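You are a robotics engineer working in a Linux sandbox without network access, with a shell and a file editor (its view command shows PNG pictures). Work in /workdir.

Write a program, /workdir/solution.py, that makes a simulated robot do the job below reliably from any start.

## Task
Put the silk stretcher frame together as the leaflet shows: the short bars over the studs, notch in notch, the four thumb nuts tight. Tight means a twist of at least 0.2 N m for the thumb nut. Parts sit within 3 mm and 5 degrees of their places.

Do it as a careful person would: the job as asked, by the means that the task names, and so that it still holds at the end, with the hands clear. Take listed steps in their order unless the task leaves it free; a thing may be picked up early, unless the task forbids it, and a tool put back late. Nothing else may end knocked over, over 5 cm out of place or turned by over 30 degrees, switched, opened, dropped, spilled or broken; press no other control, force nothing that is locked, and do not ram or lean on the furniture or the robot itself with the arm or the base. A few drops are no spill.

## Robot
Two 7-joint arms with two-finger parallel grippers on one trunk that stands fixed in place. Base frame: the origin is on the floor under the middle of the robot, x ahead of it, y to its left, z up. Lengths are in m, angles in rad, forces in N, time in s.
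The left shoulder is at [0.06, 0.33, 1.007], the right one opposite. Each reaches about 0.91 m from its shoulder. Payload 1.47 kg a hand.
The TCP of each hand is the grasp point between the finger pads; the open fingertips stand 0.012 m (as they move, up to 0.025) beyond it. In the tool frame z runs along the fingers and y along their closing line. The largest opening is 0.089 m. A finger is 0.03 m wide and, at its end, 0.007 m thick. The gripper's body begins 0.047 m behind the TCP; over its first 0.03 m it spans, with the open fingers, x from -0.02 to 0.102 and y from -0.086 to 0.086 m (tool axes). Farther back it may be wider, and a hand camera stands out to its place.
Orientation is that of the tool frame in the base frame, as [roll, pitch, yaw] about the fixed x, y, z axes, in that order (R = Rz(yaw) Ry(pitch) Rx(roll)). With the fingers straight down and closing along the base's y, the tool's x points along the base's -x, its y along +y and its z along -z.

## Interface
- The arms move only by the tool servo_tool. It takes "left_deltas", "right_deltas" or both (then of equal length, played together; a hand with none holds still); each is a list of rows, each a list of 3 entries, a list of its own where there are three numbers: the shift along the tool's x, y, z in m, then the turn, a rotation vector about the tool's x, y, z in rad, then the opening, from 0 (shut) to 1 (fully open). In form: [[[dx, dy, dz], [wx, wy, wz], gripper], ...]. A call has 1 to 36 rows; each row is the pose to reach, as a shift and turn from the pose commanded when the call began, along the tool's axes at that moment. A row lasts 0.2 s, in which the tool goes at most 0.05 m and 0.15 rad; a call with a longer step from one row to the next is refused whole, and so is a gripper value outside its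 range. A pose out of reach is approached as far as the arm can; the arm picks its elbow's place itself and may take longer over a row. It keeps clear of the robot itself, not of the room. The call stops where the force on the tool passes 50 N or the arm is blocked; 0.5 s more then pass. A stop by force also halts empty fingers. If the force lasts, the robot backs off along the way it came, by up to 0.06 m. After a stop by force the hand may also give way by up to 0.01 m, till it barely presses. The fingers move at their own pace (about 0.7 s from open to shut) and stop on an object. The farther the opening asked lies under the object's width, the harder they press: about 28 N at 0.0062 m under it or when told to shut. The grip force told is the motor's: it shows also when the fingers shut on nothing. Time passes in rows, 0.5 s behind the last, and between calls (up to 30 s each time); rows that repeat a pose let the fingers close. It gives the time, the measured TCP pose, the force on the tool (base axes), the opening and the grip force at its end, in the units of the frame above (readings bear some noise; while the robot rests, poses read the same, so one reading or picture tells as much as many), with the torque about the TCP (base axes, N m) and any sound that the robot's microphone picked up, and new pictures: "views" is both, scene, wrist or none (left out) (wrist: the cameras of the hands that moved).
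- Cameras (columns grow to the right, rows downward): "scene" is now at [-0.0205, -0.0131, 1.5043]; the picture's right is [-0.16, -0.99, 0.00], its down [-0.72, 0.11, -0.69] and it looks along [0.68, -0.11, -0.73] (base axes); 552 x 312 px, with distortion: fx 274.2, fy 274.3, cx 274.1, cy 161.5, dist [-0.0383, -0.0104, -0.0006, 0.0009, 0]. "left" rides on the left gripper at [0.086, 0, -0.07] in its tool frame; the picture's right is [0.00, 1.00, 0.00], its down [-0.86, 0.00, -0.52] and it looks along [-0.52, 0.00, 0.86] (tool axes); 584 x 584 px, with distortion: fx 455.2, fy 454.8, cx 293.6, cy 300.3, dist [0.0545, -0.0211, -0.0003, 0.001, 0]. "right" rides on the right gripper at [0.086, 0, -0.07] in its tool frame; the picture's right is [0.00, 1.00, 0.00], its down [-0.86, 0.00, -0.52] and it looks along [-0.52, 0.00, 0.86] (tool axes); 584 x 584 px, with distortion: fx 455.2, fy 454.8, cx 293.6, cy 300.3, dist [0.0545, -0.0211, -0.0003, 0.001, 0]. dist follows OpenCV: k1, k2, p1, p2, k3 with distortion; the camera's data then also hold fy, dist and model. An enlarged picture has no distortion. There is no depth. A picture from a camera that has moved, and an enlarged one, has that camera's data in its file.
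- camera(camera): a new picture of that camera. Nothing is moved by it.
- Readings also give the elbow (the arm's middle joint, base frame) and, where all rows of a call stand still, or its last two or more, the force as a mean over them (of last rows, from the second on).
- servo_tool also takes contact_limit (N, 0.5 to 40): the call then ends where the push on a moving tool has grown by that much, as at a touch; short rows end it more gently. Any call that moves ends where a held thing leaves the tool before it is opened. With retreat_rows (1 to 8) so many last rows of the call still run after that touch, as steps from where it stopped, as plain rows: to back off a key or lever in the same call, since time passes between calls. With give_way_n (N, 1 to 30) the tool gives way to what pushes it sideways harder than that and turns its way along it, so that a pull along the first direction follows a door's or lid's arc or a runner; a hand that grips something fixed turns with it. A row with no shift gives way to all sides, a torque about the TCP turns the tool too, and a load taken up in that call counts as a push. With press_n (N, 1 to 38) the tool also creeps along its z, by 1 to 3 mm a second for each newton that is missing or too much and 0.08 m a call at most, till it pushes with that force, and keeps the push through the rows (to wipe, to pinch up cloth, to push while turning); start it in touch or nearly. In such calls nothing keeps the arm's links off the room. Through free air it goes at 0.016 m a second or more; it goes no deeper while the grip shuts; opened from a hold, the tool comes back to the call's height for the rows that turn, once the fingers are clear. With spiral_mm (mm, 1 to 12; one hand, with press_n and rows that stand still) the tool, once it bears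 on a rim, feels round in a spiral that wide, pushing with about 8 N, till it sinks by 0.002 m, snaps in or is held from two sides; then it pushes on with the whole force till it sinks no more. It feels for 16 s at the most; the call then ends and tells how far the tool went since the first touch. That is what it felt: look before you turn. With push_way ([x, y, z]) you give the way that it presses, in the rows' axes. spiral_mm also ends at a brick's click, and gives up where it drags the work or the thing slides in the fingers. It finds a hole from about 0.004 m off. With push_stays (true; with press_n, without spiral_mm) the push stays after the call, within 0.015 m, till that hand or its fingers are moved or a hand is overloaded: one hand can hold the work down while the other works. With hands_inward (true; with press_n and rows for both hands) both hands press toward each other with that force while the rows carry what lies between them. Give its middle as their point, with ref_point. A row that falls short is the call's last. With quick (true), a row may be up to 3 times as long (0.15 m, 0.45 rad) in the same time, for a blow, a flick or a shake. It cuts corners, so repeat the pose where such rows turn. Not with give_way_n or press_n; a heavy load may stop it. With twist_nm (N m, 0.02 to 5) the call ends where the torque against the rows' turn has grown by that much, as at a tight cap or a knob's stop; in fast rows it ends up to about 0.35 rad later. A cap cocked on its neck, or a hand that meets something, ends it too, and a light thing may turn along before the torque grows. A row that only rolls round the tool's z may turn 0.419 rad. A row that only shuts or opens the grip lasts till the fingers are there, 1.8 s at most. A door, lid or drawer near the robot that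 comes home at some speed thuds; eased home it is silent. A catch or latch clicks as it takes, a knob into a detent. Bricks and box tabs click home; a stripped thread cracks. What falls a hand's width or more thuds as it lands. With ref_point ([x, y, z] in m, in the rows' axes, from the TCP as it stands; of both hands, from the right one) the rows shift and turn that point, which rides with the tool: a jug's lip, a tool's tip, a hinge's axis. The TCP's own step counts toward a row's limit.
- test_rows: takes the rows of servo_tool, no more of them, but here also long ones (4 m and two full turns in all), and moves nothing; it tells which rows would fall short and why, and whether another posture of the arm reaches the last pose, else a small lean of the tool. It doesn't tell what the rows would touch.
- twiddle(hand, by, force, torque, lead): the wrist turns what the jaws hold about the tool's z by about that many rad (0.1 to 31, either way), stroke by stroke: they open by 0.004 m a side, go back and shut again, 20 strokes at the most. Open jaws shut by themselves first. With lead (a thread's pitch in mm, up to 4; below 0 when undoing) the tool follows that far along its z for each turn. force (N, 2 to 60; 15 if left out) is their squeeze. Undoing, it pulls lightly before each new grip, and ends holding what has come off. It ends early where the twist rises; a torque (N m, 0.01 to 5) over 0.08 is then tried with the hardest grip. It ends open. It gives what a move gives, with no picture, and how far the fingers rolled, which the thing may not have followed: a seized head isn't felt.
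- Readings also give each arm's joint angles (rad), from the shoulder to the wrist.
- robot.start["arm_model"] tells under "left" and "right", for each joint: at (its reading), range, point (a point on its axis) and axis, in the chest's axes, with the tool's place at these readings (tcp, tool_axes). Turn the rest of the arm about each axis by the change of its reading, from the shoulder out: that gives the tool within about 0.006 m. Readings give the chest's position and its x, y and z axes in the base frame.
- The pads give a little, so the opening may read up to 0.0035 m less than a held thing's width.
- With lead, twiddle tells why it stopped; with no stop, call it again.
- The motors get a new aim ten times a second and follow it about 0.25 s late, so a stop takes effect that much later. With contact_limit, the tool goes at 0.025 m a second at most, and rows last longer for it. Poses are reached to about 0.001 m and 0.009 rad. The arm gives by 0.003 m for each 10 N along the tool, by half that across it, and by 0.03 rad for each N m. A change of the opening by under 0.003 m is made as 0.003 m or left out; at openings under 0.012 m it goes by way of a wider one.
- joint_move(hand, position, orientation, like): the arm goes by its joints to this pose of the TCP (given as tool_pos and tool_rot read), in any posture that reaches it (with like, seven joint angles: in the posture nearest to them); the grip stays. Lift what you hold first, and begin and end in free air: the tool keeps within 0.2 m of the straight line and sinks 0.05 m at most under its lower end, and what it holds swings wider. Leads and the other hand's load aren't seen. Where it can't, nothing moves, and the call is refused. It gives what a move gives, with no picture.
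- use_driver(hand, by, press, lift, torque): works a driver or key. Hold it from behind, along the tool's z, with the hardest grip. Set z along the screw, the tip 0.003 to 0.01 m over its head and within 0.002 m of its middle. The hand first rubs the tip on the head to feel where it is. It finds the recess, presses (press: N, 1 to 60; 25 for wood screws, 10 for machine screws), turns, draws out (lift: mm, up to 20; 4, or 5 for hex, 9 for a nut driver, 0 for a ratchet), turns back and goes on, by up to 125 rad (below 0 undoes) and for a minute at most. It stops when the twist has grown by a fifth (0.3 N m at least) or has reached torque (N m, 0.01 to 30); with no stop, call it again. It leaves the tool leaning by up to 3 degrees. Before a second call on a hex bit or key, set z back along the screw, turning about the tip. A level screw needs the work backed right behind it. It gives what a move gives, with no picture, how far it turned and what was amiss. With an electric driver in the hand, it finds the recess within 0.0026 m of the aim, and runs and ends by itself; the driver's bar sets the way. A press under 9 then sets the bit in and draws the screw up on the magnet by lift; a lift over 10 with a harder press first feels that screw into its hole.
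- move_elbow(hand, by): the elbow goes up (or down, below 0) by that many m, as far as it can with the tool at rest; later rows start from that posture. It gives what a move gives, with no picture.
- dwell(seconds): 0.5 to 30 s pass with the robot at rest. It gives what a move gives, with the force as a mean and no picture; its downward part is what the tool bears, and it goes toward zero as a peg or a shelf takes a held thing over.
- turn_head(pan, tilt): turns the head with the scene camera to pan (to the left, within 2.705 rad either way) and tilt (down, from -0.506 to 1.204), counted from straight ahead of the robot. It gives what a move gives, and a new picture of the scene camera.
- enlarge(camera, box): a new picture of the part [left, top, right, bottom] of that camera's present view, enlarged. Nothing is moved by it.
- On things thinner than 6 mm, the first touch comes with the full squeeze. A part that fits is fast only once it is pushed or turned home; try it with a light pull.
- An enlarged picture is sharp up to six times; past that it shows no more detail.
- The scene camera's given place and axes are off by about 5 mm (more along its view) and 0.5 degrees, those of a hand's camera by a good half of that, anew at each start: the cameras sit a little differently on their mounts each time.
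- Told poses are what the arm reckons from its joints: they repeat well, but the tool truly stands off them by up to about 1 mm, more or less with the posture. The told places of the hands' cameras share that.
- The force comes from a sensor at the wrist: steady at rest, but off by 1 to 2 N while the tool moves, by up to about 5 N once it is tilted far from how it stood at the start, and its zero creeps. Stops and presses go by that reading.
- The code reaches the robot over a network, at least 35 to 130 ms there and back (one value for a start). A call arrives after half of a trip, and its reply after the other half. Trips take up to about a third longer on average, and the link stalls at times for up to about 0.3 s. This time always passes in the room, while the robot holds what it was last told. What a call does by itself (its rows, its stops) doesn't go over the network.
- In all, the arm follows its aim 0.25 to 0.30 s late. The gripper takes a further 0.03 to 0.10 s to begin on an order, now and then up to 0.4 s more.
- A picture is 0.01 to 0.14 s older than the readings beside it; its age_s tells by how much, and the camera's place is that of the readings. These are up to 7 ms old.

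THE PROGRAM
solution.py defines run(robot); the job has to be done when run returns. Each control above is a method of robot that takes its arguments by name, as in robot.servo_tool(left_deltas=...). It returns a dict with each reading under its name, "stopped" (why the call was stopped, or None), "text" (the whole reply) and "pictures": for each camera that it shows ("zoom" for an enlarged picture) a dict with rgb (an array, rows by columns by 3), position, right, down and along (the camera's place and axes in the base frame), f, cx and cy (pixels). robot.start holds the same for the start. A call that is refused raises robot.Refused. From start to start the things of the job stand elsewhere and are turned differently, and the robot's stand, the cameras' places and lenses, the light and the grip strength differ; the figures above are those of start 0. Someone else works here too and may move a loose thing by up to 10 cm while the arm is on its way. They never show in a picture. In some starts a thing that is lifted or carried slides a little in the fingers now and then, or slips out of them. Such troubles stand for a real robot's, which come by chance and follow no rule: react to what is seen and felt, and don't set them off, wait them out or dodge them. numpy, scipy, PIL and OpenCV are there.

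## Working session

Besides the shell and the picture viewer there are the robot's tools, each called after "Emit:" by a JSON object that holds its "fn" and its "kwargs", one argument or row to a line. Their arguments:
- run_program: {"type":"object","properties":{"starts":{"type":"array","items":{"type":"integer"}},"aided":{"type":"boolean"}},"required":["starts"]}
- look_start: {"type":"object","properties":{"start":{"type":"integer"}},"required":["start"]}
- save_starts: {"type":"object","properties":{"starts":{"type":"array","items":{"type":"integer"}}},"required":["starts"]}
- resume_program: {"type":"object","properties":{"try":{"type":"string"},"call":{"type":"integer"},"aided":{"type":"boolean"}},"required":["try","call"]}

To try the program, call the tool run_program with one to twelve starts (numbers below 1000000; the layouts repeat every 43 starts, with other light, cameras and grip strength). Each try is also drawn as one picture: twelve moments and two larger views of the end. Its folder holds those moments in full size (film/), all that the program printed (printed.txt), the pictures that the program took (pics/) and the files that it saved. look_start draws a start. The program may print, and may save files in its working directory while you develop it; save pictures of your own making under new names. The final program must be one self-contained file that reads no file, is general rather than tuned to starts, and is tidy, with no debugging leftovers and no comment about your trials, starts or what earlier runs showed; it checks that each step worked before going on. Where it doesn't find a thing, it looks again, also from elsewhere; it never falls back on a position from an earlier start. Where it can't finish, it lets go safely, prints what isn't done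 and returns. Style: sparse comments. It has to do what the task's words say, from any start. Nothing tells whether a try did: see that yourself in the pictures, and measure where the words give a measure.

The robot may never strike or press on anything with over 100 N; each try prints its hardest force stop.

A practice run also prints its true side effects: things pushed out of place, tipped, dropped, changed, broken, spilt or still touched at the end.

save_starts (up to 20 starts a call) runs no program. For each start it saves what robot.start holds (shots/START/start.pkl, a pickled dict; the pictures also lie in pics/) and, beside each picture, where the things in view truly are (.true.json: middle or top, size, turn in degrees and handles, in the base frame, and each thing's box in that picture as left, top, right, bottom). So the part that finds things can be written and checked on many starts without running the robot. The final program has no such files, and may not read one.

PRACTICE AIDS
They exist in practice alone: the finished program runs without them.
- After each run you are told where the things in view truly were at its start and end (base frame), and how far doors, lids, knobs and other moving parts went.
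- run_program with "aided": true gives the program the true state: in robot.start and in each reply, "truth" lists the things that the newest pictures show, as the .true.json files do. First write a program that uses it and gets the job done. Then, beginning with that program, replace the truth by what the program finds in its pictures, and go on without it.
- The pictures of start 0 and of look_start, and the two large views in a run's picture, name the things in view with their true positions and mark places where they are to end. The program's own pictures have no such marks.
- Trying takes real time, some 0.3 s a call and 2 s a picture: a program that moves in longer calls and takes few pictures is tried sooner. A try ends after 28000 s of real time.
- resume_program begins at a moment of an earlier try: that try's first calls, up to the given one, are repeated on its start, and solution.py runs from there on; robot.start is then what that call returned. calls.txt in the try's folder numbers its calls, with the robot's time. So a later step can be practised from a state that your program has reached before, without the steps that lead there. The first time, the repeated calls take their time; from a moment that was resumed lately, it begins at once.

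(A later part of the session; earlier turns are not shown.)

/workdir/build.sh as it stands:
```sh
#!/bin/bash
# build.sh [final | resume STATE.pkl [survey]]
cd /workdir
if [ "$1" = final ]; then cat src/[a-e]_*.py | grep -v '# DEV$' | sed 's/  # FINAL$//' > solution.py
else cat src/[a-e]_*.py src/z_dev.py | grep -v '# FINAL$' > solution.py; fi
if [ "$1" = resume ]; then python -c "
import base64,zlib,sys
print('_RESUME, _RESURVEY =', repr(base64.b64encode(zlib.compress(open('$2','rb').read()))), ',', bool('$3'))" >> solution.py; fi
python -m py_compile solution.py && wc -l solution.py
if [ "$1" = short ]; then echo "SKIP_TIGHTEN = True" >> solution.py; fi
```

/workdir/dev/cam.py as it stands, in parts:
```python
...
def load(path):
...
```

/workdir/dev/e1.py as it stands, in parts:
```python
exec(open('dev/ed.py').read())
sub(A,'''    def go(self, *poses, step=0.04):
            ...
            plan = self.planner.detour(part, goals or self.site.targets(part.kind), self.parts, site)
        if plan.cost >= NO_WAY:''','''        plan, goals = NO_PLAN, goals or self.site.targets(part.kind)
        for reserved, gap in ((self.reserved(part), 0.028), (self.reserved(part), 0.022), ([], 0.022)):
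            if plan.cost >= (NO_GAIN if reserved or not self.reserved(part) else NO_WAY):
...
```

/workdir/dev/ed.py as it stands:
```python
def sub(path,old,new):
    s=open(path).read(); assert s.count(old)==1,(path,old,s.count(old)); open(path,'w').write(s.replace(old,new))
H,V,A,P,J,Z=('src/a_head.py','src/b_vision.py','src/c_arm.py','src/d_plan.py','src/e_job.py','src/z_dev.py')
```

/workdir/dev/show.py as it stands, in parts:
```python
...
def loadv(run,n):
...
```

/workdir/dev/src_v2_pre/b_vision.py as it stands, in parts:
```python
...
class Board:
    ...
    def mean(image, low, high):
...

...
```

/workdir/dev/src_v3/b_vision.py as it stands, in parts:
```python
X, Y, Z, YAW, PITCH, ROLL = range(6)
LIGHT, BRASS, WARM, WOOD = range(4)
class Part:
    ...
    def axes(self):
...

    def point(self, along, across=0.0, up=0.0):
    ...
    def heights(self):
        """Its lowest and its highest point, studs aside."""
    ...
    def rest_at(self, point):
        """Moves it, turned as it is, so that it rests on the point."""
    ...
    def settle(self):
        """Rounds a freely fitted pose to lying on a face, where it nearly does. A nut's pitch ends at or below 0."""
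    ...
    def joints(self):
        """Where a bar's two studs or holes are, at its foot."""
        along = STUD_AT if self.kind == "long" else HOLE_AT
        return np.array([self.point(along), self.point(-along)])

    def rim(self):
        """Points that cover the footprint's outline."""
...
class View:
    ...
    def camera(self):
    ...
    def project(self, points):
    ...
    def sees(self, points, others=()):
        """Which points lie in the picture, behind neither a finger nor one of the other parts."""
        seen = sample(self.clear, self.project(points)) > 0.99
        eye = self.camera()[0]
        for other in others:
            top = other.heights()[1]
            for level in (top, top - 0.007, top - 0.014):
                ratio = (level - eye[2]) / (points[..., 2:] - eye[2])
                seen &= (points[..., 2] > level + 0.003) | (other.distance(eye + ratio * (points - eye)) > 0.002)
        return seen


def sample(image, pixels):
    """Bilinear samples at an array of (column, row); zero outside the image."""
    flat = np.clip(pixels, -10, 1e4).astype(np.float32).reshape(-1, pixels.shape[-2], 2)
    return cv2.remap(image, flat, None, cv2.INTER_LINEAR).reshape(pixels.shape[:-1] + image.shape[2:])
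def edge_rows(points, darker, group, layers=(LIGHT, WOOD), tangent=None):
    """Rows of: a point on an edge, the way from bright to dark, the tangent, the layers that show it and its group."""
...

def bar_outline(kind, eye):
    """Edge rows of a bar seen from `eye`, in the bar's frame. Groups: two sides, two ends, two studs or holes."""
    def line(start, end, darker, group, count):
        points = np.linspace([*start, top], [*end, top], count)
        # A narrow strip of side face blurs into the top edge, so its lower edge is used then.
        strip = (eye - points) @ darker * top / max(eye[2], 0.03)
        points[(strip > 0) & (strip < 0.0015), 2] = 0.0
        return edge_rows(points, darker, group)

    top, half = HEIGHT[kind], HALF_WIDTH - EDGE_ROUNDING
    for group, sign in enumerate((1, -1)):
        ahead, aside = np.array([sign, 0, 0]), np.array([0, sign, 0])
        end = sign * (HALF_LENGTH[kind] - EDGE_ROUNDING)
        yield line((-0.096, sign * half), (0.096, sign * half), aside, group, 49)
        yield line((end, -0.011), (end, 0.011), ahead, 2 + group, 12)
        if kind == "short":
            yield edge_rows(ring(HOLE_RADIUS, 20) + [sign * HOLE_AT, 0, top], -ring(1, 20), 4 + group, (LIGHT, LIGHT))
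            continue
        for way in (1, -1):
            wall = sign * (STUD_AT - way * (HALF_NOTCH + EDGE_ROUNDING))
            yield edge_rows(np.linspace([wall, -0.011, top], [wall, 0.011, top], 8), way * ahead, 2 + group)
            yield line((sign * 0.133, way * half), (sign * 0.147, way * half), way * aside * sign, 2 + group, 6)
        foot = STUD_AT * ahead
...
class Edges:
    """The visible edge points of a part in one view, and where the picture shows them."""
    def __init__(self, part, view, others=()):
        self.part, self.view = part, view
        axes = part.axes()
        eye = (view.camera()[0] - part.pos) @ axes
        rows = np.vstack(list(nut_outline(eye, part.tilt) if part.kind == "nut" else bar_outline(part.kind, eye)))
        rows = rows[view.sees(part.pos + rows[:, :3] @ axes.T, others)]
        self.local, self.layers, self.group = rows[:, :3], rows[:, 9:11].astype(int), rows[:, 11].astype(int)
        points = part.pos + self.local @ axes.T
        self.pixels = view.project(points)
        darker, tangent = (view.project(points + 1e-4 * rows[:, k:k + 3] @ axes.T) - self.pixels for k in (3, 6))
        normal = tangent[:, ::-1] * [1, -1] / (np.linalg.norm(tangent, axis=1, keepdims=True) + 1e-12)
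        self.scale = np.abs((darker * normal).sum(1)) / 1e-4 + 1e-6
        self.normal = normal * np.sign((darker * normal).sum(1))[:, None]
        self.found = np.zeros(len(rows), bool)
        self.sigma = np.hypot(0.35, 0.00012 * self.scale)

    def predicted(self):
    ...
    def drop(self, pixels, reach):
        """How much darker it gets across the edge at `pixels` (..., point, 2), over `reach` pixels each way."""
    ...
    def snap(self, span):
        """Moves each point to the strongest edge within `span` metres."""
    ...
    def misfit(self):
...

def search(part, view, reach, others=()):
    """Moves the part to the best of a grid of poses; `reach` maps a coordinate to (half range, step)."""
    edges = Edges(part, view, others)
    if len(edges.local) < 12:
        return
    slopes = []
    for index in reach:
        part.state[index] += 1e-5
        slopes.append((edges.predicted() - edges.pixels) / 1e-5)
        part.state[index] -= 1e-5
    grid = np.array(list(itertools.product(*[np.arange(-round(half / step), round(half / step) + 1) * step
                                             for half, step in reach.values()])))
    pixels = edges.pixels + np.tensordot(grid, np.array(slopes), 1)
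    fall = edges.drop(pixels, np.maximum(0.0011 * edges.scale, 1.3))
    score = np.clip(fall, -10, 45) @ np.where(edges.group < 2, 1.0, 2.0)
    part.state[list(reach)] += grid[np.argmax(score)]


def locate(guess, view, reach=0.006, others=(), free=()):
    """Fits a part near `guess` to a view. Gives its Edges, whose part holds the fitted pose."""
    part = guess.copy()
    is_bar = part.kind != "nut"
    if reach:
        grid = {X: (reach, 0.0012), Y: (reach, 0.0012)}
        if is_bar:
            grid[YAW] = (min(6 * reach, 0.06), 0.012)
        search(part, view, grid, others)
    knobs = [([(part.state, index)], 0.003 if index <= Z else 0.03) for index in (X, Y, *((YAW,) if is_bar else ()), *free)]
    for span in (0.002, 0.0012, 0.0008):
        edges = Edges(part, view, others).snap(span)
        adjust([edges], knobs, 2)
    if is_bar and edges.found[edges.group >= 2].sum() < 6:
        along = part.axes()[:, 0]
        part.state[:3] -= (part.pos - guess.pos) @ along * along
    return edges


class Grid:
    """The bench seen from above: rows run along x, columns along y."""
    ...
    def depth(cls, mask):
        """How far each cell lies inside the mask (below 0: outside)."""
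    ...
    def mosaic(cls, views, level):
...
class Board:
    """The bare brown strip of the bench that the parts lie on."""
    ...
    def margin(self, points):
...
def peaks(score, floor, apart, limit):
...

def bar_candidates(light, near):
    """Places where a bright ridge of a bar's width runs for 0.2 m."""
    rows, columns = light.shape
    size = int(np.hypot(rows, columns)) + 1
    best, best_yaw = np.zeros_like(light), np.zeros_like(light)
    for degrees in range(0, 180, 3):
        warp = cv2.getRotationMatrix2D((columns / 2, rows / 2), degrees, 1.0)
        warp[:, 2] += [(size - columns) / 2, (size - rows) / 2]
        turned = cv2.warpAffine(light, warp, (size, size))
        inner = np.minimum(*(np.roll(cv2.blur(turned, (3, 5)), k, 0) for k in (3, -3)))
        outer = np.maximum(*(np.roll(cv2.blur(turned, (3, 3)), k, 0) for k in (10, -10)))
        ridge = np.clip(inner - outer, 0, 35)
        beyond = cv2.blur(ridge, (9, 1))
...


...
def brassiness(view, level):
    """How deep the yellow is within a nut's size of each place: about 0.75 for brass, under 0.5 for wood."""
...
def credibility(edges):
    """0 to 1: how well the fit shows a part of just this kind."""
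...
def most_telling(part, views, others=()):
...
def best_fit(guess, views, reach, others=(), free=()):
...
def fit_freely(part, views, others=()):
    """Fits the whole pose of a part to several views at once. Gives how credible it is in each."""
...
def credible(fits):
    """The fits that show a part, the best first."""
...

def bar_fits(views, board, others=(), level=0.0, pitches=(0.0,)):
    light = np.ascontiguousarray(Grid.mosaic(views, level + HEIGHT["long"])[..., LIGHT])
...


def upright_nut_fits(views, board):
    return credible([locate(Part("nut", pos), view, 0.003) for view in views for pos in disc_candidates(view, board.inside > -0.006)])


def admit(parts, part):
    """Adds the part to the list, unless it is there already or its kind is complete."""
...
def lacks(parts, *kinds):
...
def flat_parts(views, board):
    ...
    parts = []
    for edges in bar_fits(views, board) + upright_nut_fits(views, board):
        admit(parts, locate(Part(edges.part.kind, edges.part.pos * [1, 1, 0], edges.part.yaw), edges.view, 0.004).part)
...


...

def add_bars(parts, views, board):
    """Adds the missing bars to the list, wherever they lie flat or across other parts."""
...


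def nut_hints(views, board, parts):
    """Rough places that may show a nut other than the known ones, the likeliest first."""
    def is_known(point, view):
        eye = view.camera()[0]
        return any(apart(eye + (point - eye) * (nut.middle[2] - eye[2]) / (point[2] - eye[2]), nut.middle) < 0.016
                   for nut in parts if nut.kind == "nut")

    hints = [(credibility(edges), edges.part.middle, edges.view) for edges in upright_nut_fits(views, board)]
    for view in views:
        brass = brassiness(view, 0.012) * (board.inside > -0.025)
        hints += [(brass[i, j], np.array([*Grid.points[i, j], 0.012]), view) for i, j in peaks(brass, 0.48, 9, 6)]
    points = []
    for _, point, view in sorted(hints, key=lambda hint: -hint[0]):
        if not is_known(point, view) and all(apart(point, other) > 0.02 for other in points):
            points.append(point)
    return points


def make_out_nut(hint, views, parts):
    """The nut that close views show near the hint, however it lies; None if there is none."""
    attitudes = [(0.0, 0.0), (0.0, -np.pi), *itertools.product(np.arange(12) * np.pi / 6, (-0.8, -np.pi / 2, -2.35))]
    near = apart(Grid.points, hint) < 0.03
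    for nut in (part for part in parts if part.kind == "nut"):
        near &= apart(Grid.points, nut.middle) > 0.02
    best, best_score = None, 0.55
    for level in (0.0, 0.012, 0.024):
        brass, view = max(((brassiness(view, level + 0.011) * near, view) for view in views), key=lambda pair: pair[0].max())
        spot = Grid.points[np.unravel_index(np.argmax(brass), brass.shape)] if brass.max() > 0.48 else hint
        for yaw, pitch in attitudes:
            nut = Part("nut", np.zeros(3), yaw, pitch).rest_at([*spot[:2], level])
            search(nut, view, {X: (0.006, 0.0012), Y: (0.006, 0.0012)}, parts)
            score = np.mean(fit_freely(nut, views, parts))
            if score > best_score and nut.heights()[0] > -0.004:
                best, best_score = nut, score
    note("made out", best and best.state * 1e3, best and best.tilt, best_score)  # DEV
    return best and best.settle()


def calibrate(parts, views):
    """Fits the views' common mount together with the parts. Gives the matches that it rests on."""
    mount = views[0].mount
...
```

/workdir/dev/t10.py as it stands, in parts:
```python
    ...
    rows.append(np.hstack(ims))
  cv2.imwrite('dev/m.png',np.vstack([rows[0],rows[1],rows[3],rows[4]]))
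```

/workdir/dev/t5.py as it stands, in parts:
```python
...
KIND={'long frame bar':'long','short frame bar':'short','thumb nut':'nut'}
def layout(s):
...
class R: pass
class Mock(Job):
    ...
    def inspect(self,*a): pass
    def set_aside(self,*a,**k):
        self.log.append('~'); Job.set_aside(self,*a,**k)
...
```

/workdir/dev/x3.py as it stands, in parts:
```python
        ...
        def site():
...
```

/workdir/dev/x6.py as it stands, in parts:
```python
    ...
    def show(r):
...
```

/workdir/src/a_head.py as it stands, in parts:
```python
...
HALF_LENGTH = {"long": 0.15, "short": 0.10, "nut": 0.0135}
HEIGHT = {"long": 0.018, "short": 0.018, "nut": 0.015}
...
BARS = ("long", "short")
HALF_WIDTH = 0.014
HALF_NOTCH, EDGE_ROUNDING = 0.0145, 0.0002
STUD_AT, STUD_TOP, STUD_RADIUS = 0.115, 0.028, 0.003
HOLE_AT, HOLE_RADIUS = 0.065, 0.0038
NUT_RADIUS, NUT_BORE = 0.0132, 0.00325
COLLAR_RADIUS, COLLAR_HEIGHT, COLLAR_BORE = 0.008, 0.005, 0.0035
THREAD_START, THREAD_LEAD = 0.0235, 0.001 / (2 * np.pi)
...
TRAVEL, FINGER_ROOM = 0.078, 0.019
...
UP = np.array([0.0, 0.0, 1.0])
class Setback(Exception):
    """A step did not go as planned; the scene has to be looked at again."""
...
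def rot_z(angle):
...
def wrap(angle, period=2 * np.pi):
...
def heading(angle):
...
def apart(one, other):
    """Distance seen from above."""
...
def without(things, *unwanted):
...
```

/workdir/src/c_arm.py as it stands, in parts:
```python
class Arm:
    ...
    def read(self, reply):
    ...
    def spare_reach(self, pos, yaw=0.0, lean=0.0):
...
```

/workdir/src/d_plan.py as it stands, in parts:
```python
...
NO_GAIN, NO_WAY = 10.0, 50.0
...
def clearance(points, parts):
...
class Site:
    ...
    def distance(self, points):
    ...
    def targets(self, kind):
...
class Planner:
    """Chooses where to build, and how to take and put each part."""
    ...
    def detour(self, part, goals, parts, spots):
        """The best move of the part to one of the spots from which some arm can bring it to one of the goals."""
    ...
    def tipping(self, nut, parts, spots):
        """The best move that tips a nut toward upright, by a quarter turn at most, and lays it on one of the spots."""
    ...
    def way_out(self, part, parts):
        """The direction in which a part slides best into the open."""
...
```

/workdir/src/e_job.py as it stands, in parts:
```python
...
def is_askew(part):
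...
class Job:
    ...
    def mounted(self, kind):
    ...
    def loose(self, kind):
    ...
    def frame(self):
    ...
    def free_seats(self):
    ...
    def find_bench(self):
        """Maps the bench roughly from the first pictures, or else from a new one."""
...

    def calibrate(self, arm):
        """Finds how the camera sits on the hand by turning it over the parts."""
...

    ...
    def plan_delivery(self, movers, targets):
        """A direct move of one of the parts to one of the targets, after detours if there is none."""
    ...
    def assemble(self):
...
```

```bash
cd /workdir && cat > dev/e2.py <<'EOF'
exec(open('dev/ed.py').read())
s=open(J).read()
a=s.index('    def set_aside(self'); b=s.index('        if plan.cost >= NO_WAY:\n            self.make_room')
s=s[:a]+'''    def plan_aside(self, part, goals):
        """The best move to a free spot; narrow spots, and at last the reserved ground, serve if nothing else does."""
        plans = []
        for reserved, gap, penalty in ((self.reserved(part), 0.028, 0), (self.reserved(part), 0.022, 1), ([], 0.022, 20)):
            spots = self.planner.spots(part, self.parts, reserved, gap)
            plan = self.planner.tipping(part, self.parts, spots) if is_askew(part) else self.planner.detour(part, goals, self.parts, spots)
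            plans.append(plan._replace(cost=plan.cost + penalty))
            if plan.cost < NO_GAIN:
                break
        return min(plans, key=lambda plan: plan.cost)

    def set_aside(self, part, goals=None, depth=0):
        """Moves a part to a free spot, from where it can reach the goals; a nut that lies askew is tipped on the way."""
        plan = self.plan_aside(part, goals or self.site.targets(part.kind))
'''+s[b:]
open(J,'w').write(s)
EOF
python dev/e2.py && ./build.sh && cat > dev/t5b.py <<'EOF'
"""planner stress test: jittered boards, parts moved at random"""
exec(open('dev/t5.py').read().split("for s in map(int")[0])
import copy
class Mock2(Mock):
    def shove(self,part,centre,reach):
        for _ in range(200):
            d=self.rng.uniform(-reach,reach,2)
            p=Part(part.kind,[*(centre[:2]+d),0],part.yaw+self.rng.uniform(-0.5,0.5))
            if np.hypot(*d)<=reach and clearance(p.rim(),without(self.parts,part))>self.rng.choice([0.001,0.01]) and self.board.margin(p.rim())>0.005 and any(a.spare_reach(p.pos+TRAVEL*UP)>0.0 for a in self.arms):
                part.state[:]=p.state; return True
    def take(self,plan):
        if len(self.log)>120: raise RuntimeError('loop')
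        if self.rng.random()<0.1 and self.events<5:
            self.events+=1
            u=self.rng.choice([0,self.rng.random()])
            free=plan.part.kind!='long' or not self.mounted('short')
            if free and self.shove(plan.part,plan.part.pos*(1-u)+plan.target.pos*u,0.1 if u==0 else 0.04):
                self.log.append('!'); raise Setback('moved')
        Mock.take(self,plan)
    def drag(self,part):
        way=self.planner.way_out(part,self.parts); part.state[:2]+=0.033*way[:2]; self.log.append('D'+part.kind[0])
        if len(self.log)>120: raise RuntimeError('loop')
    def seat_short_bar(self):
        self.take(self.plan_delivery(self.loose("short"), self.free_seats()))
def trial(s,seed):
    r=R(); r.start=pickle.load(open(f'shots/{s}/start.pkl','rb'))
    rng=np.random.default_rng(seed*100+s)
    job=Mock2(r); job.log=[]; job.find_bench(); job.rng=rng; job.events=0
    job.parts=[Part(KIND[t['name']],[*t['centre'][:2],0],np.radians(t['yaw'])) for t in layout(s) if t['name'] in KIND]
    if len(job.parts)!=8: return
    b=job.board; b.front=xe=b.front+rng.uniform(-0.004,0.008); P=Grid.points
    mask=(P[...,0]>xe)&(P[...,0]<xe+0.3)&(P[...,1]>-rng.uniform(0.52,0.6))&(P[...,1]<rng.uniform(0.4,0.55))
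    behind=(P[...,0]>xe+0.3)&(P[...,1]>-0.5)
    for p in job.parts:
        mask|=p.distance(P)<0.012; behind&=p.distance(P)>0.012
    b.inside,b.free=Grid.depth(mask),-Grid.depth(behind)
    job.planner=Planner(job.arms,b)
    t0=time.time(); fails=[]
    while len(fails)<4:
        try: job.assemble(); break
        except Setback as e:
            if str(e)!='moved': fails.append(str(e))
        except RuntimeError: fails+=['loop']*4
    if fails or len(job.log)>26: print(s,seed,f'xe {xe:.3f}',job.site and job.site.centre[:2],f'{time.time()-t0:.1f}s',' '.join(job.log[:50]),fails[-1:],len(fails),flush=True)
    return job
if __name__=='__main__':
    for seed in range(int(sys.argv[1]),int(sys.argv[2])):
        for s in range(43): trial(s,seed)
EOF
(timeout 560 python dev/t5b.py 0 3 > /tmp/a.txt 2>&1 &  timeout 560 python dev/t5b.py 3 6 > /tmp/b.txt 2>&1; wait); cat /tmp/a.txt /tmp/b.txt | cut -c1-330
```

```text
1825 solution.py
```

```bash
cd /workdir && time python - <<'EOF'
import sys
sys.argv=['x']
exec(open('dev/t5b.py').read().split("if __name__=='__main__':\n    for seed")[0])
for s in (12,15,15,18,30):
    t=time.time(); j=trial(s,int(time.time()*10)%100); print(s, j and ' '.join(j.log), time.time()-t)
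print([s for s in range(43) if sum(t['name'] in KIND for t in layout(s))!=8])
EOF
```

```text
12 ~ Ls0 ! Ll0 Rl1 Rs0 Ls0 Rn0 Ln0 Rn0 ! Ln0 H0.0 H0.0 2.0838723182678223
15 ~ Rs1 Rl0 ! Rl14 Rs0 Ls0 Rn0 Ln1 Rn0 Ln5 H0.0 H0.0 1.4694595336914062
15 ~ Rs1 Rl0 Rl5 Rs0 Ls0 Rn0 Ln1 Rn0 Ln5 H0.0 H0.0 1.3893189430236816
18 ~ Ls1 Rl0 Rl0 Rs0 Ls0 Rn0 Ln0 Ln0 Rn1 H0.0 H0.0 1.4449896812438965
30 ~ Rs1 Rl0 Ll0 Rs0 Ls0 Rn0 Rn0 Ln0 Rn3 H0.0 H0.0 1.6562626361846924
[13, 17, 24]
real	0m8.539s
user	0m8.506s
sys	0m0.204s
```

```bash
cd /workdir && (timeout 3000 python dev/t5b.py 6 36 > /tmp/a.txt 2>&1 &) ; grep -l " truth " runs/*/notes.txt | tr '\n' ' '; echo; grep -E " truth | survey |FAULT|SETBACK" runs/024_start7/notes.txt | cut -c1-420 | tail -22 | head -9; cat dev/t9.py
```

```text
runs/023_start33/notes.txt runs/024_start1/notes.txt runs/024_start11/notes.txt runs/024_start3/notes.txt runs/024_start4/notes.txt runs/024_start6/notes.txt runs/024_start7/notes.txt runs/024_start8/notes.txt runs/024_start9/notes.txt 
 371.1 c183 SETBACK injected drop of a short 1
 400.0 c196 survey 4 8 l[565, -1, 0, 1565, 0, 0] n[626, 188, 0, -17, 0, 0] n[566, -320, 0, -24, 0, 0] n[484, -195, 0, 3409, 0, 0] l[434, 0, 0, 1570, 0, 0] n[635, 71, 0, -21, 0, 0] s[502, -114, 17, 619, 3, -20] s[735, -182, 0, 1515, 0, 0]
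 400.0 c196 truth l[435, 0, 14]y90t0 l[565, -1, 14]y-90t0 s[501, -114, 27]y-144t0 s[500, -115, 9]y0t0 t[636, 71, 7]y-61t0 t[484, -196, 7]y127t0 t[627, 188, 7]y-49t0 t[566, -320, 7]y-40t0
 419.7 c204 FAULT short [ 495.42 -189.98   49.48 2681.06    3.96    0.  ]
 422.9 c206 SETBACK injected drop of a short 0
 447.8 c218 survey 4 7 l[565, -1, 0, 1565, 0, 0] n[626, 188, 0, -17, 0, 0] n[566, -320, 0, -24, 0, 0] n[483, -197, 0, 3409, 0, 0] l[434, 0, 0, 1570, 0, 0] n[635, 71, 0, -21, 0, 0] s[499, -115, 0, -6, 0, 0]
 447.8 c218 truth l[435, 0, 14]y90t0 l[565, -1, 14]y-90t0 s[503, -189, 22]y149t16 s[500, -115, 9]y0t0 t[636, 71, 7]y-61t0 t[482, -198, 7]y137t0 t[627, 188, 7]y-49t0 t[566, -320, 7]y-40t0
 496.5 c235 survey 10 7 l[565, -1, 0, 1565, 0, 0] n[626, 188, 0, -17, 0, 0] n[566, -320, 0, -24, 0, 0] n[483, -197, 0, 3409, 0, 0] l[434, 0, 0, 1570, 0, 0] n[635, 71, 0, -21, 0, 0] s[499, -115, 0, -6, 0, 0]
 496.5 c235 truth l[435, 0, 14]y90t0 l[565, -1, 14]y-90t0 s[503, -189, 22]y149t16 s[500, -115, 9]y0t0 t[636, 71, 7]y-61t0 t[482, -198, 7]y137t0 t[627, 188, 7]y-49t0 t[566, -320, 7]y-40t0
exec(open('dev/t7.py').read().split("if __name__=='__main__':\n  for")[0])
import time
def note(*a): print(*a)
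views=[loadv('020_start33',n)[1] for n in range(54,58)]
parts=loadv('020_start33',54)[2]
board=Board(views)
t=time.time()
known=[p for p in parts if still_there(p,views,without(parts,p))]
print(len(known),time.time()-t); t=time.time()
h=nut_hints(views,board,known); print(h,time.time()-t); t=time.time()
nut=make_out_nut(h[0],[vs[1][1],vs[2][1]],known); print(nut.state,time.time()-t)
t=time.time()
ps=[p for p in known if p.kind=='nut']; add_bars(ps,views,board); print([(p.kind,p.state*1e3) for p in ps],time.time()-t)
print([(p.kind,p.state*1e3) for p in known])
```

```bash
cd /workdir && cat > dev/t11.py <<'EOF'
"""dataset of recorded surveys with truth; scores add_bars"""
exec(open('dev/show.py').read().split("if __name__")[0])
import re,time
def note(*a): pass
def dataset(pattern='runs/0[2-9]*'):
    out=[]
    for d in sorted(glob.glob(pattern)):
        try: lines=open(d+'/notes.txt').read().splitlines()
        except OSError: continue
        run=d.split('/')[-1]; pics=[]; last=None; first=True
        for l in lines:
            w=l.split()
            if w[2]=='pic': pics.append(int(w[3][1:]))
            elif w[2]=='survey': n=int(w[3])
            elif w[2]=='truth':
                T={}
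                for k,c,y,t in re.findall(r'([ls])\[([^\]]*)\]y(-?\d+)t(\d+)',l):
                    c=np.array(eval(c))/1e3
                    T[k,tuple(np.round(c/0.004))]=({'l':'long','s':'short'}[k],c,np.radians(int(y)),int(t))
                T=list(T.values())
                high=[p for p in pics if pickle.load(open(f'runs/{run}/v{p:03d}.pkl','rb'))['pos'][2]>0.19][-n:]
                key=[tuple(np.round(t[1],2)) for t in T]
                if not first and len(T)==4 and (key,n)!=last: out.append((run,high,T))
                last=key,n; first=False
    return out
def centre(p): return p.point(0,0,0.014 if p.kind=='long' else 0.009)
def judge(found,T):
    res=[]; left=list(found)
    for kind,c,yaw,tilt in T:
        m=[p for p in left if p.kind==kind and apart(centre(p),c)<0.012 and abs(wrap(p.yaw-yaw,np.pi))<0.15]
        tag=f"{kind[0]}z{c[2]*1e3:.0f}t{tilt}"
        if m:
            p=min(m,key=lambda p:abs(centre(p)[2]-c[2])); left.remove(p); e=np.linalg.norm(centre(p)-c)*1e3; dt=np.degrees(p.tilt)-tilt
            if tilt>1 or c[2]>0.016 or e>3: res.append(f"{tag}:{e:.1f}/{dt:.0f}"+('!' if e>4 or abs(dt)>6 else ''))
        else: res.append(tag+':MISS')
    return res+[f"GHOST {p.kind[0]}{np.round(p.state*1e3).astype(int).tolist()}" for p in left]
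def is_hard(T): return any(t[3]>1 or t[1][2]>0.016 for t in T)
if __name__=='__main__':
    D=dataset(); pickle.dump(D,open('dev/D.pkl','wb'))
    for i,(run,pics,T) in enumerate(D):
        if sys.argv[1:] and str(i) not in sys.argv[1:] or not sys.argv[1:] and not is_hard(T): continue
        views=[loadv(run,n)[1] for n in pics]; board=Board([loadv(run,n)[1] for n in range(1,5)])
        t=time.time(); found=[]; add_bars(found,views,board)
        print(i,run,len(views),f'{time.time()-t:.0f}s',*judge(found,T),flush=True)
EOF
timeout 570 python dev/t11.py
```

```text
0 024_start1 4 5s lz28t12:1.6/-1
2 024_start1 4 11s sz14t90:MISS
3 024_start1 10 12s sz14t90:MISS
4 024_start1 4 10s sz14t90:MISS
5 024_start1 10 13s sz14t90:MISS
6 024_start1 4 10s sz14t90:MISS
7 024_start1 10 13s sz14t90:MISS
8 024_start1 4 11s sz14t90:MISS
9 024_start1 10 13s sz14t90:MISS
10 024_start1 4 11s sz14t90:MISS
11 024_start1 10 14s sz14t90:MISS
12 024_start1 4 12s sz14t90:MISS
13 024_start1 10 15s sz14t90:MISS
14 024_start11 4 2s sz24t0:1.1/0
16 024_start11 4 2s lz28t5:1.0/1
18 024_start11 4 2s sz27t0:1.7/1
35 024_start6 4 10s lz14t0:MISS sz23t11:MISS
36 024_start6 10 14s lz14t0:MISS sz23t11:1.6/-2
37 024_start6 4 10s lz14t0:MISS sz23t13:MISS GHOST s[506, -119, 0, -1086, 0, 0]
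38 024_start6 4 4s lz14t0:19.0/4! sz12t14:3.0/-14!
39 024_start7 4 12s lz31t2:1.5/-0 lz14t0:MISS
40 024_start7 4 4s lz14t0:MISS sz27t0:1.1/1 sz9t0:MISS GHOST l[430, -2, 21, 1547, 108, -41] GHOST s[735, -182, 0, 1515, 0, 0]
41 024_start7 4 4s lz14t0:14.8/7! sz22t16:4.7/-10!
42 024_start7 10 14s lz14t0:14.8/7! sz22t16:MISS
43 024_start7 4 10s lz14t0:19.5/6! sz22t16:0.6/-2 sz9t0:MISS
46 024_start8 4 10s lz31t17:MISS sz9t0:MISS GHOST l[447, -196, 39, -1418, 79, 159]
47 024_start9 4 2s sz22t14:2.4/-2
48 024_start9 4 11s lz14t0:MISS sz32t3:1.4/-0 GHOST l[327, -115, 15, -1554, 1, -133]
```

```bash
cd /workdir && cat > dev/t12.py <<'EOF'
exec(open('dev/t11.py').read().split("if __name__=='__main__':\n    D=")[0])
D=pickle.load(open('dev/D.pkl','rb'))
def crop(d,v,fits,P,z=1.3,size=400):
    p=v.project(P[None])[0]
    M=np.array([[z,0,size/2-z*p[0]],[0,z,size/2-z*p[1]]])
    im=cv2.warpAffine(np.ascontiguousarray(d['rgb'][...,::-1]),M,(size,size),flags=cv2.INTER_CUBIC)
    for e in fits:
        ok=e.found&(np.abs(e.misfit())<3)
        for q,k in zip(e.predicted(),ok): cv2.circle(im,tuple((M@np.r_[q,1]).round().astype(int).tolist()),1,(0,160,0) if k else (0,0,255),-1)
    return im
if __name__=='__main__':
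  ims=[]
  for i in map(int,sys.argv[1:]):
    run,pics,T=D[i]; kind,c,yaw,tilt=max(T,key=lambda t:t[3]+t[1][2]*500)
    vs=[loadv(run,n) for n in pics]
    for v in most_telling(Part(kind,c-[0,0,0.009],yaw),[v for _,v,_ in vs]):
        im=crop([d for d,w,_ in vs if w is v][0],v,[],c); cv2.putText(im,f'{i} {kind} t{tilt}',(4,16),0,0.5,(0,0,255),1); ims.append(im)
  while len(ims)%4: ims.append(ims[0]*0)
  cv2.imwrite('dev/m.png',np.vstack([np.hstack(ims[i:i+4]) for i in range(0,len(ims),4)]))
EOF
python dev/t12.py 2 35 38 40 41 46
```

```text
(no output)
```

View /workdir/dev/m.png

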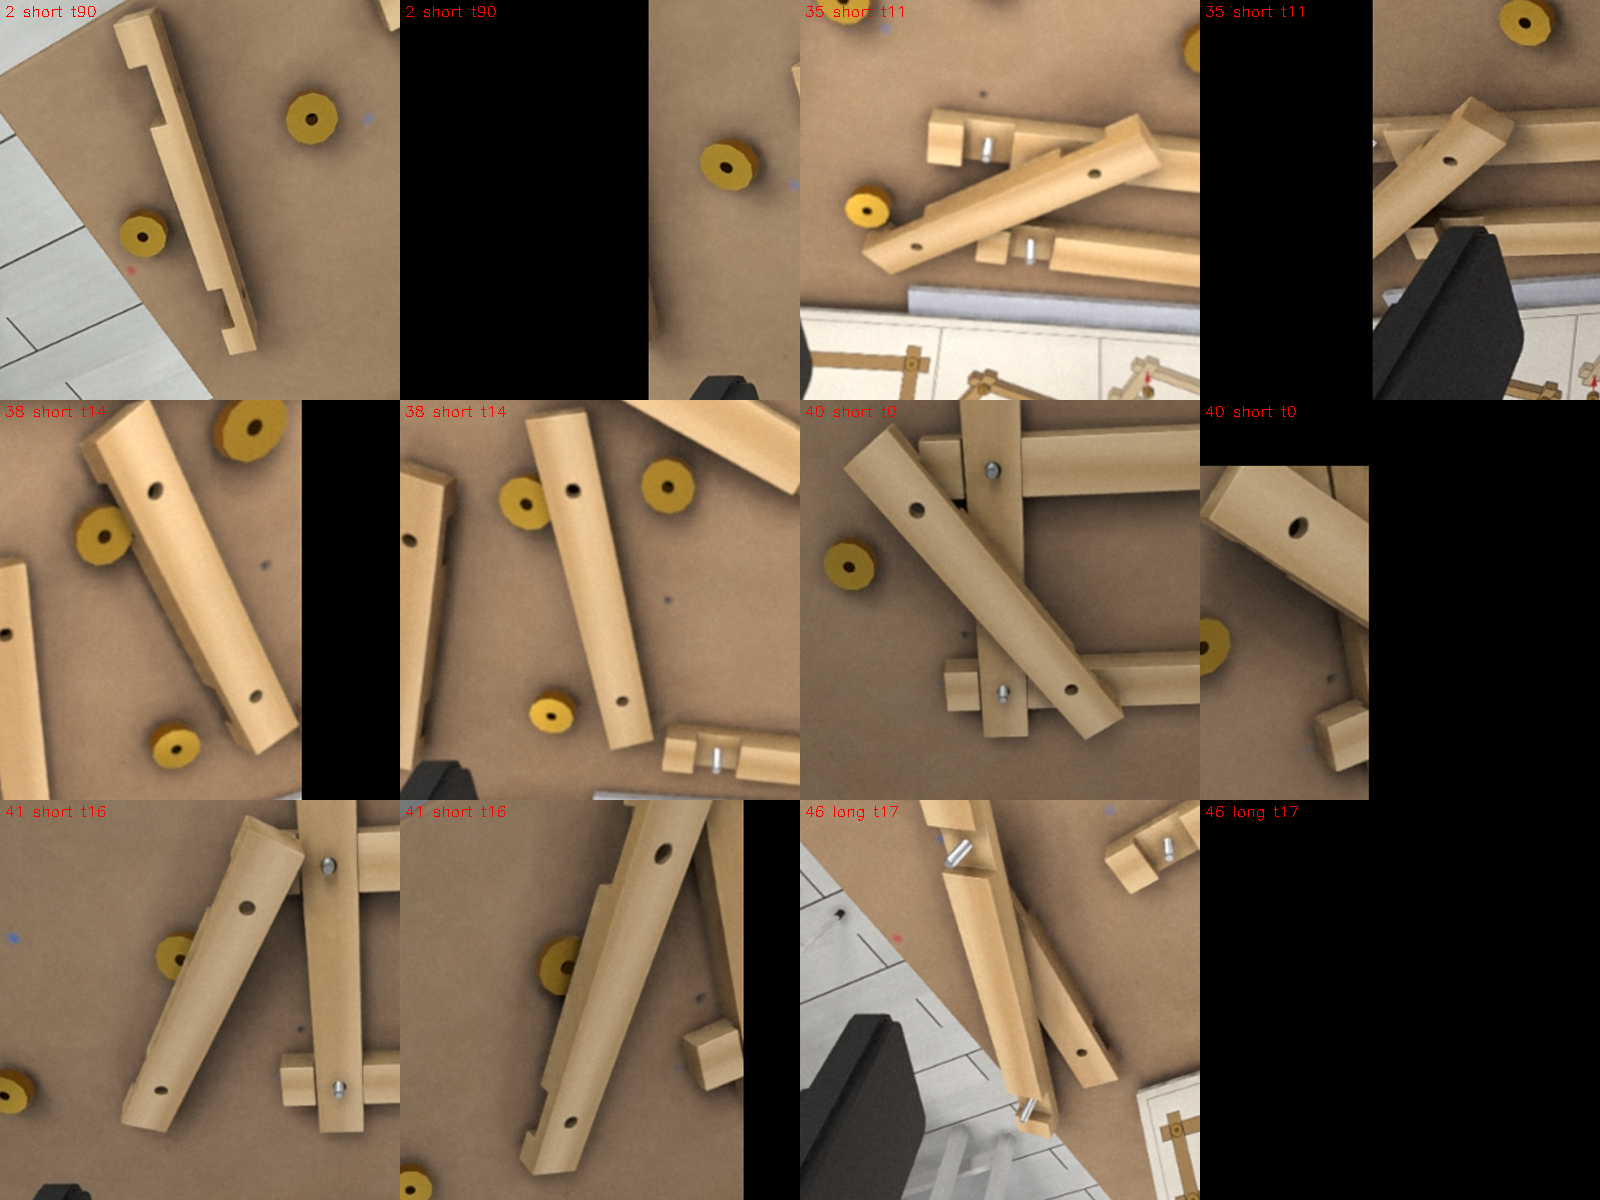

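```bash
cd /workdir && cat > dev/e3.py <<'EOF'
exec(open('dev/ed.py').read())
def cut(path,a,b,new):
    s=open(path).read(); i=s.index(a); j=s.index(b,i); open(path,'w').write(s[:i]+new+s[j:])
sub(V,'''def bar_outline(kind, eye):
    """Edge rows of a bar seen from `eye`, in the bar's frame. Groups: two sides, two ends, two studs or holes."""
''','''def flank_outline(kind, sign):
    """Edge rows of a bar's side face, the lower edge first. Groups: two long edges, two ends, two notches."""
    top, across = HEIGHT[kind], sign * (HALF_WIDTH - EDGE_ROUNDING)
    xs = np.arange(0.004 - HALF_LENGTH[kind], HALF_LENGTH[kind] - 0.002, 0.003)
    outside = np.abs(np.abs(xs) - JOINT_AT[kind]) - HALF_NOTCH
    for group, way in enumerate((-1, 1)):
        cut = (outside < 0) & ((kind == "long") == (way > 0))
        points = np.c_[xs, np.full(len(xs), across), np.where(cut, top / 2, group * top)]
        rows = edge_rows(points, way * UP, group, tangent=heading(0.0))
        rows[cut, -1] = 4 + (xs[cut] < 0)
        yield rows[np.abs(outside) > 0.002]
        end = np.linspace(*([way * HALF_LENGTH[kind], across, z] for z in (0.002, top - 0.002)), 10)
        yield edge_rows(end, way * heading(0.0), 2 + group, tangent=UP)


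def bar_outline(kind, eye, up):
    """Edge rows of a bar's lit faces, in its own frame, as are `eye` and `up`. Groups: two sides, two ends, two joints."""
''')
sub(V,'''    top, half = HEIGHT[kind], HALF_WIDTH - EDGE_ROUNDING
    for group, sign in enumerate((1, -1)):
''','''    if abs(up[1]) > 0.85:
        yield from flank_outline(kind, np.sign(up[1]))
        return
    top, half = HEIGHT[kind], HALF_WIDTH - EDGE_ROUNDING
    for group, sign in enumerate((1, -1)):
''')
sub(V,'''        yield line((-0.096, sign * half), (0.096, sign * half), aside, group, 49)
''','''        if up @ aside > 0.12 and eye @ aside > half:
            lower = next(flank_outline(kind, sign))
            lower[:, -1] = group
            yield lower
        else:
            yield line((-0.096, sign * half), (0.096, sign * half), aside, group, 49)
''')
sub(V,'bar_outline(part.kind, eye)))','bar_outline(part.kind, eye, axes[2])))')
sub(V,'''        along = STUD_AT if self.kind == "long" else HOLE_AT
        return np.array([self.point(along), self.point(-along)])
''','''        return np.array([self.point(way * JOINT_AT[self.kind]) for way in (1, -1)])
''')
sub(H,'''HOLE_AT, HOLE_RADIUS = 0.065, 0.0038
''','''HOLE_AT, HOLE_RADIUS = 0.065, 0.0038
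JOINT_AT = {"long": STUD_AT, "short": HOLE_AT}
''')
cut(V,'def search(part','def locate(','''def search(part, view, others, along, across, swing=0.0):
    """Moves the part to the best of a grid of poses, up to so far along it, across it and round."""
    edges = Edges(part, view, others)
    if len(edges.local) < 12:
        return
    moves = np.zeros((3, 6))
    moves[:2, :3], moves[2, YAW] = rot_z(part.yaw).T[:2], 1.0
    slopes = []
    for move in moves:
        part.state += 1e-5 * move
        slopes.append((edges.predicted() - edges.pixels) / 1e-5)
        part.state -= 1e-5 * move
    grid = np.array(list(itertools.product(*[np.arange(-round(half / step), round(half / step) + 1) * step
                                             for half, step in ((along, 0.0012), (across, 0.0012), (swing, 0.012))])))
    fall = edges.drop(edges.pixels + np.tensordot(grid, np.array(slopes), 1), np.maximum(0.0011 * edges.scale, 1.3))
    part.state += grid[np.argmax(np.clip(fall, -10, 45) @ np.where(edges.group < 2, 1.0, 2.0))] @ moves


''')
sub(V,'''        grid = {X: (reach, 0.0012), Y: (reach, 0.0012)}
        if is_bar:
            grid[YAW] = (min(6 * reach, 0.06), 0.012)
        search(part, view, grid, others)
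''','''        search(part, view, others, reach, reach, min(6 * reach, 0.06) * is_bar)
''')
sub(V,'search(nut, view, {X: (0.006, 0.0012), Y: (0.006, 0.0012)}, parts)','search(nut, view, parts, 0.006, 0.006)')
sub(V,'''def bar_candidates(light, near):
    """Places where a bright ridge of a bar's width runs for 0.2 m."""
''','''def bar_candidates(views, near, level):
    """Places and directions in which a bright ridge of a bar's width runs for 0.2 m."""
    layers = Grid.mosaic(views, level)
    light = layers[..., LIGHT] * np.clip(layers[..., WARM] / 50, 0.3, 1)
''')
cut(V,'def bar_fits(','def upright_nut_fits(','''def flat_bar_fits(views, board):
    return credible([best_fit(Part(kind, pos, yaw), views, 0.006, (), (Z, PITCH))
                     for pos, yaw in bar_candidates(views, board.inside > -0.02, HEIGHT["long"]) for kind in BARS])


''')
sub(V,'for edges in bar_fits(views, board) +','for edges in flat_bar_fits(views, board) +')
cut(V,'def add_bars(','def nut_hints(','''def at_level(points, view, level):
    """Where the lines of sight through the points meet this level."""
    eye = view.camera()[0]
    return eye + (points - eye) * (level - eye[2]) / (points[..., 2:] - eye[2])


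def bar_hints(views, board, parts):
    """Rough poses that may show a bar other than the known ones, the likeliest first."""
    hints = []
    for pos, yaw in bar_candidates(views, board.inside > -0.02, 0.024):
        spine = pos + np.outer(np.linspace(-0.09, 0.09, 19), heading(yaw))
        covered = [bar.distance(spine) < 0.006 for bar in parts + hints if bar.kind in BARS]
        if np.mean(np.any(covered, axis=0)) < 0.6:
            hints.append(Part("short", pos, yaw))
    return hints


def bar_guesses(hint, view, parts):
    """Poses of the missing bars that would show in the view as the hint does, flat ones first."""
    lifts = (0.0, 0.012, 0.024, 0.036)
    attitudes = [*itertools.product((0.0, 0.28, -0.28), lifts, lifts), *itertools.product((np.pi / 2, -np.pi / 2), lifts[:2], lifts[:2])]
    for (roll, *rises), kind in itertools.product(attitudes, [kind for kind in BARS if lacks(parts, kind)]):
        top = Part(kind, np.zeros(3), roll=roll).rest_at(np.zeros(3)).heights()[1]
        one, other = (at_level(hint.point(way * HALF_LENGTH[kind], 0.0, 0.024), view, rise + top) for way, rise in zip((1, -1), rises))
        pitch = np.arctan2(rises[1] - rises[0], 2 * HALF_LENGTH[kind])
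        bar = Part(kind, np.zeros(3), np.arctan2(*(one - other)[1::-1]), pitch, roll).rest_at([*(one + other)[:2] / 2, min(rises)])
        search(bar, view, parts, 0.0, 0.009, 0.07)
        search(bar, view, parts, 0.04, 0.0)
        yield bar


''')
cut(V,'def nut_hints(','def calibrate(','''def nut_hints(views, board, parts):
    """Rough places that may show a nut other than the known ones, the likeliest first."""
    clues = [(credibility(edges), edges.part.middle, edges.view) for edges in upright_nut_fits(views, board)]
    for view in views:
        brass = brassiness(view, 0.012) * (board.inside > -0.025)
        clues += [(brass[i, j], np.array([*Grid.points[i, j], 0.012]), view) for i, j in peaks(brass, 0.48, 9, 6)]
    hints = []
    for _, point, view in sorted(clues, key=lambda clue: -clue[0]):
        is_known = any(apart(at_level(point, view, nut.middle[2]), nut.middle) < 0.016 for nut in parts if nut.kind == "nut")
        if not is_known and all(apart(point, hint.pos) > 0.02 for hint in hints):
            hints.append(Part("nut", point * [1, 1, 0]))
    return hints


def nut_guesses(hint, views, parts):
    """Poses of a nut on the yellowest spot near the hint, at several heights and lying in any way."""
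    attitudes = [(0.0, 0.0), (0.0, -np.pi), *itertools.product(np.arange(12) * np.pi / 6, (-0.8, -np.pi / 2, -2.35))]
    near = apart(Grid.points, hint.middle) < 0.03
    for nut in (part for part in parts if part.kind == "nut"):
        near &= apart(Grid.points, nut.middle) > 0.02
    for level in (0.0, 0.012, 0.024):
        brass, view = max(((brassiness(view, level + 0.011) * near, view) for view in views), key=lambda pair: pair[0].max())
        spot = Grid.points[np.unravel_index(np.argmax(brass), brass.shape)] if brass.max() > 0.48 else hint.middle
        for yaw, pitch in attitudes:
            nut = Part("nut", np.zeros(3), yaw, pitch).rest_at([*spot[:2], level])
            search(nut, view, parts, 0.006, 0.006)
            yield nut


def make_out(hint, views, parts):
    """The part that close views show near the hint, however it lies; None if there is none."""
    if hint.kind == "nut":
        guesses = nut_guesses(hint, views, parts)
    else:
        view = most_telling(hint, views)[0]
        ridges = [Part("short", *ridge) for ridge in bar_candidates([view], hint.distance(Grid.points) < 0.01, 0.024)]
        alike = [ridge for ridge in ridges if abs(wrap(ridge.yaw - hint.yaw, np.pi)) < 0.2]
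        guesses = bar_guesses((alike + [hint])[0], view, parts)
    best, best_score = None, 0.55
    for part in guesses:
        score = np.mean(fit_freely(part, views, parts))
        if score > best_score and part.heights()[0] > -0.004:
            best, best_score = part, score
    note("made out", best and best.kind, best and best.state * 1e3, best and best.tilt, best_score)  # DEV
    return best and best.settle()


''')
sub(V,'''        eye = self.camera()[0]
        for other in others:
            top = other.heights()[1]
            for level in (top, top - 0.007, top - 0.014):
                ratio = (level - eye[2]) / (points[..., 2:] - eye[2])
                seen &= (points[..., 2] > level + 0.003) | (other.distance(eye + ratio * (points - eye)) > 0.002)
        return seen
''','''        for other in others:
            top = other.heights()[1]
            for level in (top, top - 0.007, top - 0.014):
                seen &= (points[..., 2] > level + 0.003) | (other.distance(self.at_level(points, level)) > 0.002)
        return seen

    def at_level(self, points, level):
        """Where the lines of sight through the points meet this level."""
        eye = self.camera()[0]
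        return eye + (points - eye) * (level - eye[2]) / (points[..., 2:] - eye[2])
''')
cut(V,'def at_level(points, view','def bar_hints(','')
sub(V,'at_level(hint.point(way * HALF_LENGTH[kind], 0.0, 0.024), view, rise + top)','view.at_level(hint.point(way * HALF_LENGTH[kind], 0.0, 0.024), rise + top)')
sub(V,'apart(at_level(point, view, nut.middle[2]), nut.middle)','apart(view.at_level(point, nut.middle[2]), nut.middle)')
EOF
python dev/e3.py && cat > dev/t13.py <<'EOF'
"""hints + make_out on recorded surveys; flat bars are taken as known (unless 'all')"""
exec(open('dev/t12.py').read().split("if __name__=='__main__':\n  ims")[0])
LAST=[]
def note(*a): LAST[:]=a
ims=[]
for i in map(int,[a for a in sys.argv[1:] if a.isdigit()]):
    run,pics,T=D[i]
    vs=[loadv(run,n) for n in pics]; views=[v for _,v,_ in vs]; board=Board([loadv(run,n)[1] for n in range(1,5)])
    t=time.time()
    found=[] if 'all' in sys.argv else [Part(k,[*c[:2],0],y) for k,c,y,tl in T if tl<=1 and c[2]<0.016]
    hints=bar_hints(views,board,found); out=[]
    for h in hints[:5]:
        if lacks(found,*BARS):
            pair=most_telling(h,views); p=make_out(h,pair,found); out.append(f'{LAST[-1]:.2f}')
            if p:
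                for v in pair: ims.append(crop([d for d,w,_ in vs if w is v][0],v,[Edges(p,v,found).snap(0.0008)],p.middle))
                admit(found,p)
    print(i,run,len(views),f'{time.time()-t:.0f}s hints {len(hints)}',out,*judge(found,T),flush=True)
while len(ims)%4: ims.append(ims[0]*0)
if ims: cv2.imwrite('dev/m.png',np.vstack([np.hstack(ims[i:i+4]) for i in range(0,min(12,len(ims)),4)]))
EOF
timeout 570 python dev/t13.py 2 3 35 36 37 38 41 42 43 46 0 14 16 18 39 40 47 48; cat /tmp/a.txt | cut -c1-300
```

```text
2 024_start1 4 7s hints 3 ['0.55', '0.55', '0.55'] sz14t90:MISS
3 024_start1 10 3s hints 3 ['0.76'] sz14t90:1.9/1
35 024_start6 4 3s hints 2 ['0.85'] sz23t11:1.2/-1
36 024_start6 10 3s hints 3 ['0.95'] sz23t11:2.1/-2
37 024_start6 4 3s hints 2 ['0.72'] sz23t13:2.2/1
38 024_start6 4 3s hints 2 ['0.99'] sz12t14:3.0/-14!
41 024_start7 4 3s hints 1 ['0.94'] sz22t16:1.2/-0
42 024_start7 10 3s hints 2 ['0.94'] sz22t16:1.2/-0
43 024_start7 4 3s hints 2 ['0.98'] sz22t16:0.3/-0
46 024_start8 4 7s hints 3 ['0.55', '0.55', '0.55'] lz31t17:MISS
0 024_start1 4 3s hints 2 ['0.57'] lz28t12:1.2/-1
14 024_start11 4 3s hints 3 ['0.97'] sz24t0:1.1/0
16 024_start11 4 3s hints 3 ['0.92'] lz28t5:1.0/1
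18 024_start11 4 6s hints 3 ['0.55', '0.55', '0.55'] sz27t0:MISS
39 024_start7 4 3s hints 1 ['0.74'] lz31t2:1.3/6
40 024_start7 4 4s hints 2 ['0.55', '0.55'] sz27t0:MISS
47 024_start9 4 3s hints 3 ['0.95'] sz22t14:2.3/0
48 024_start9 4 3s hints 3 ['0.98'] sz32t3:1.4/-0
```

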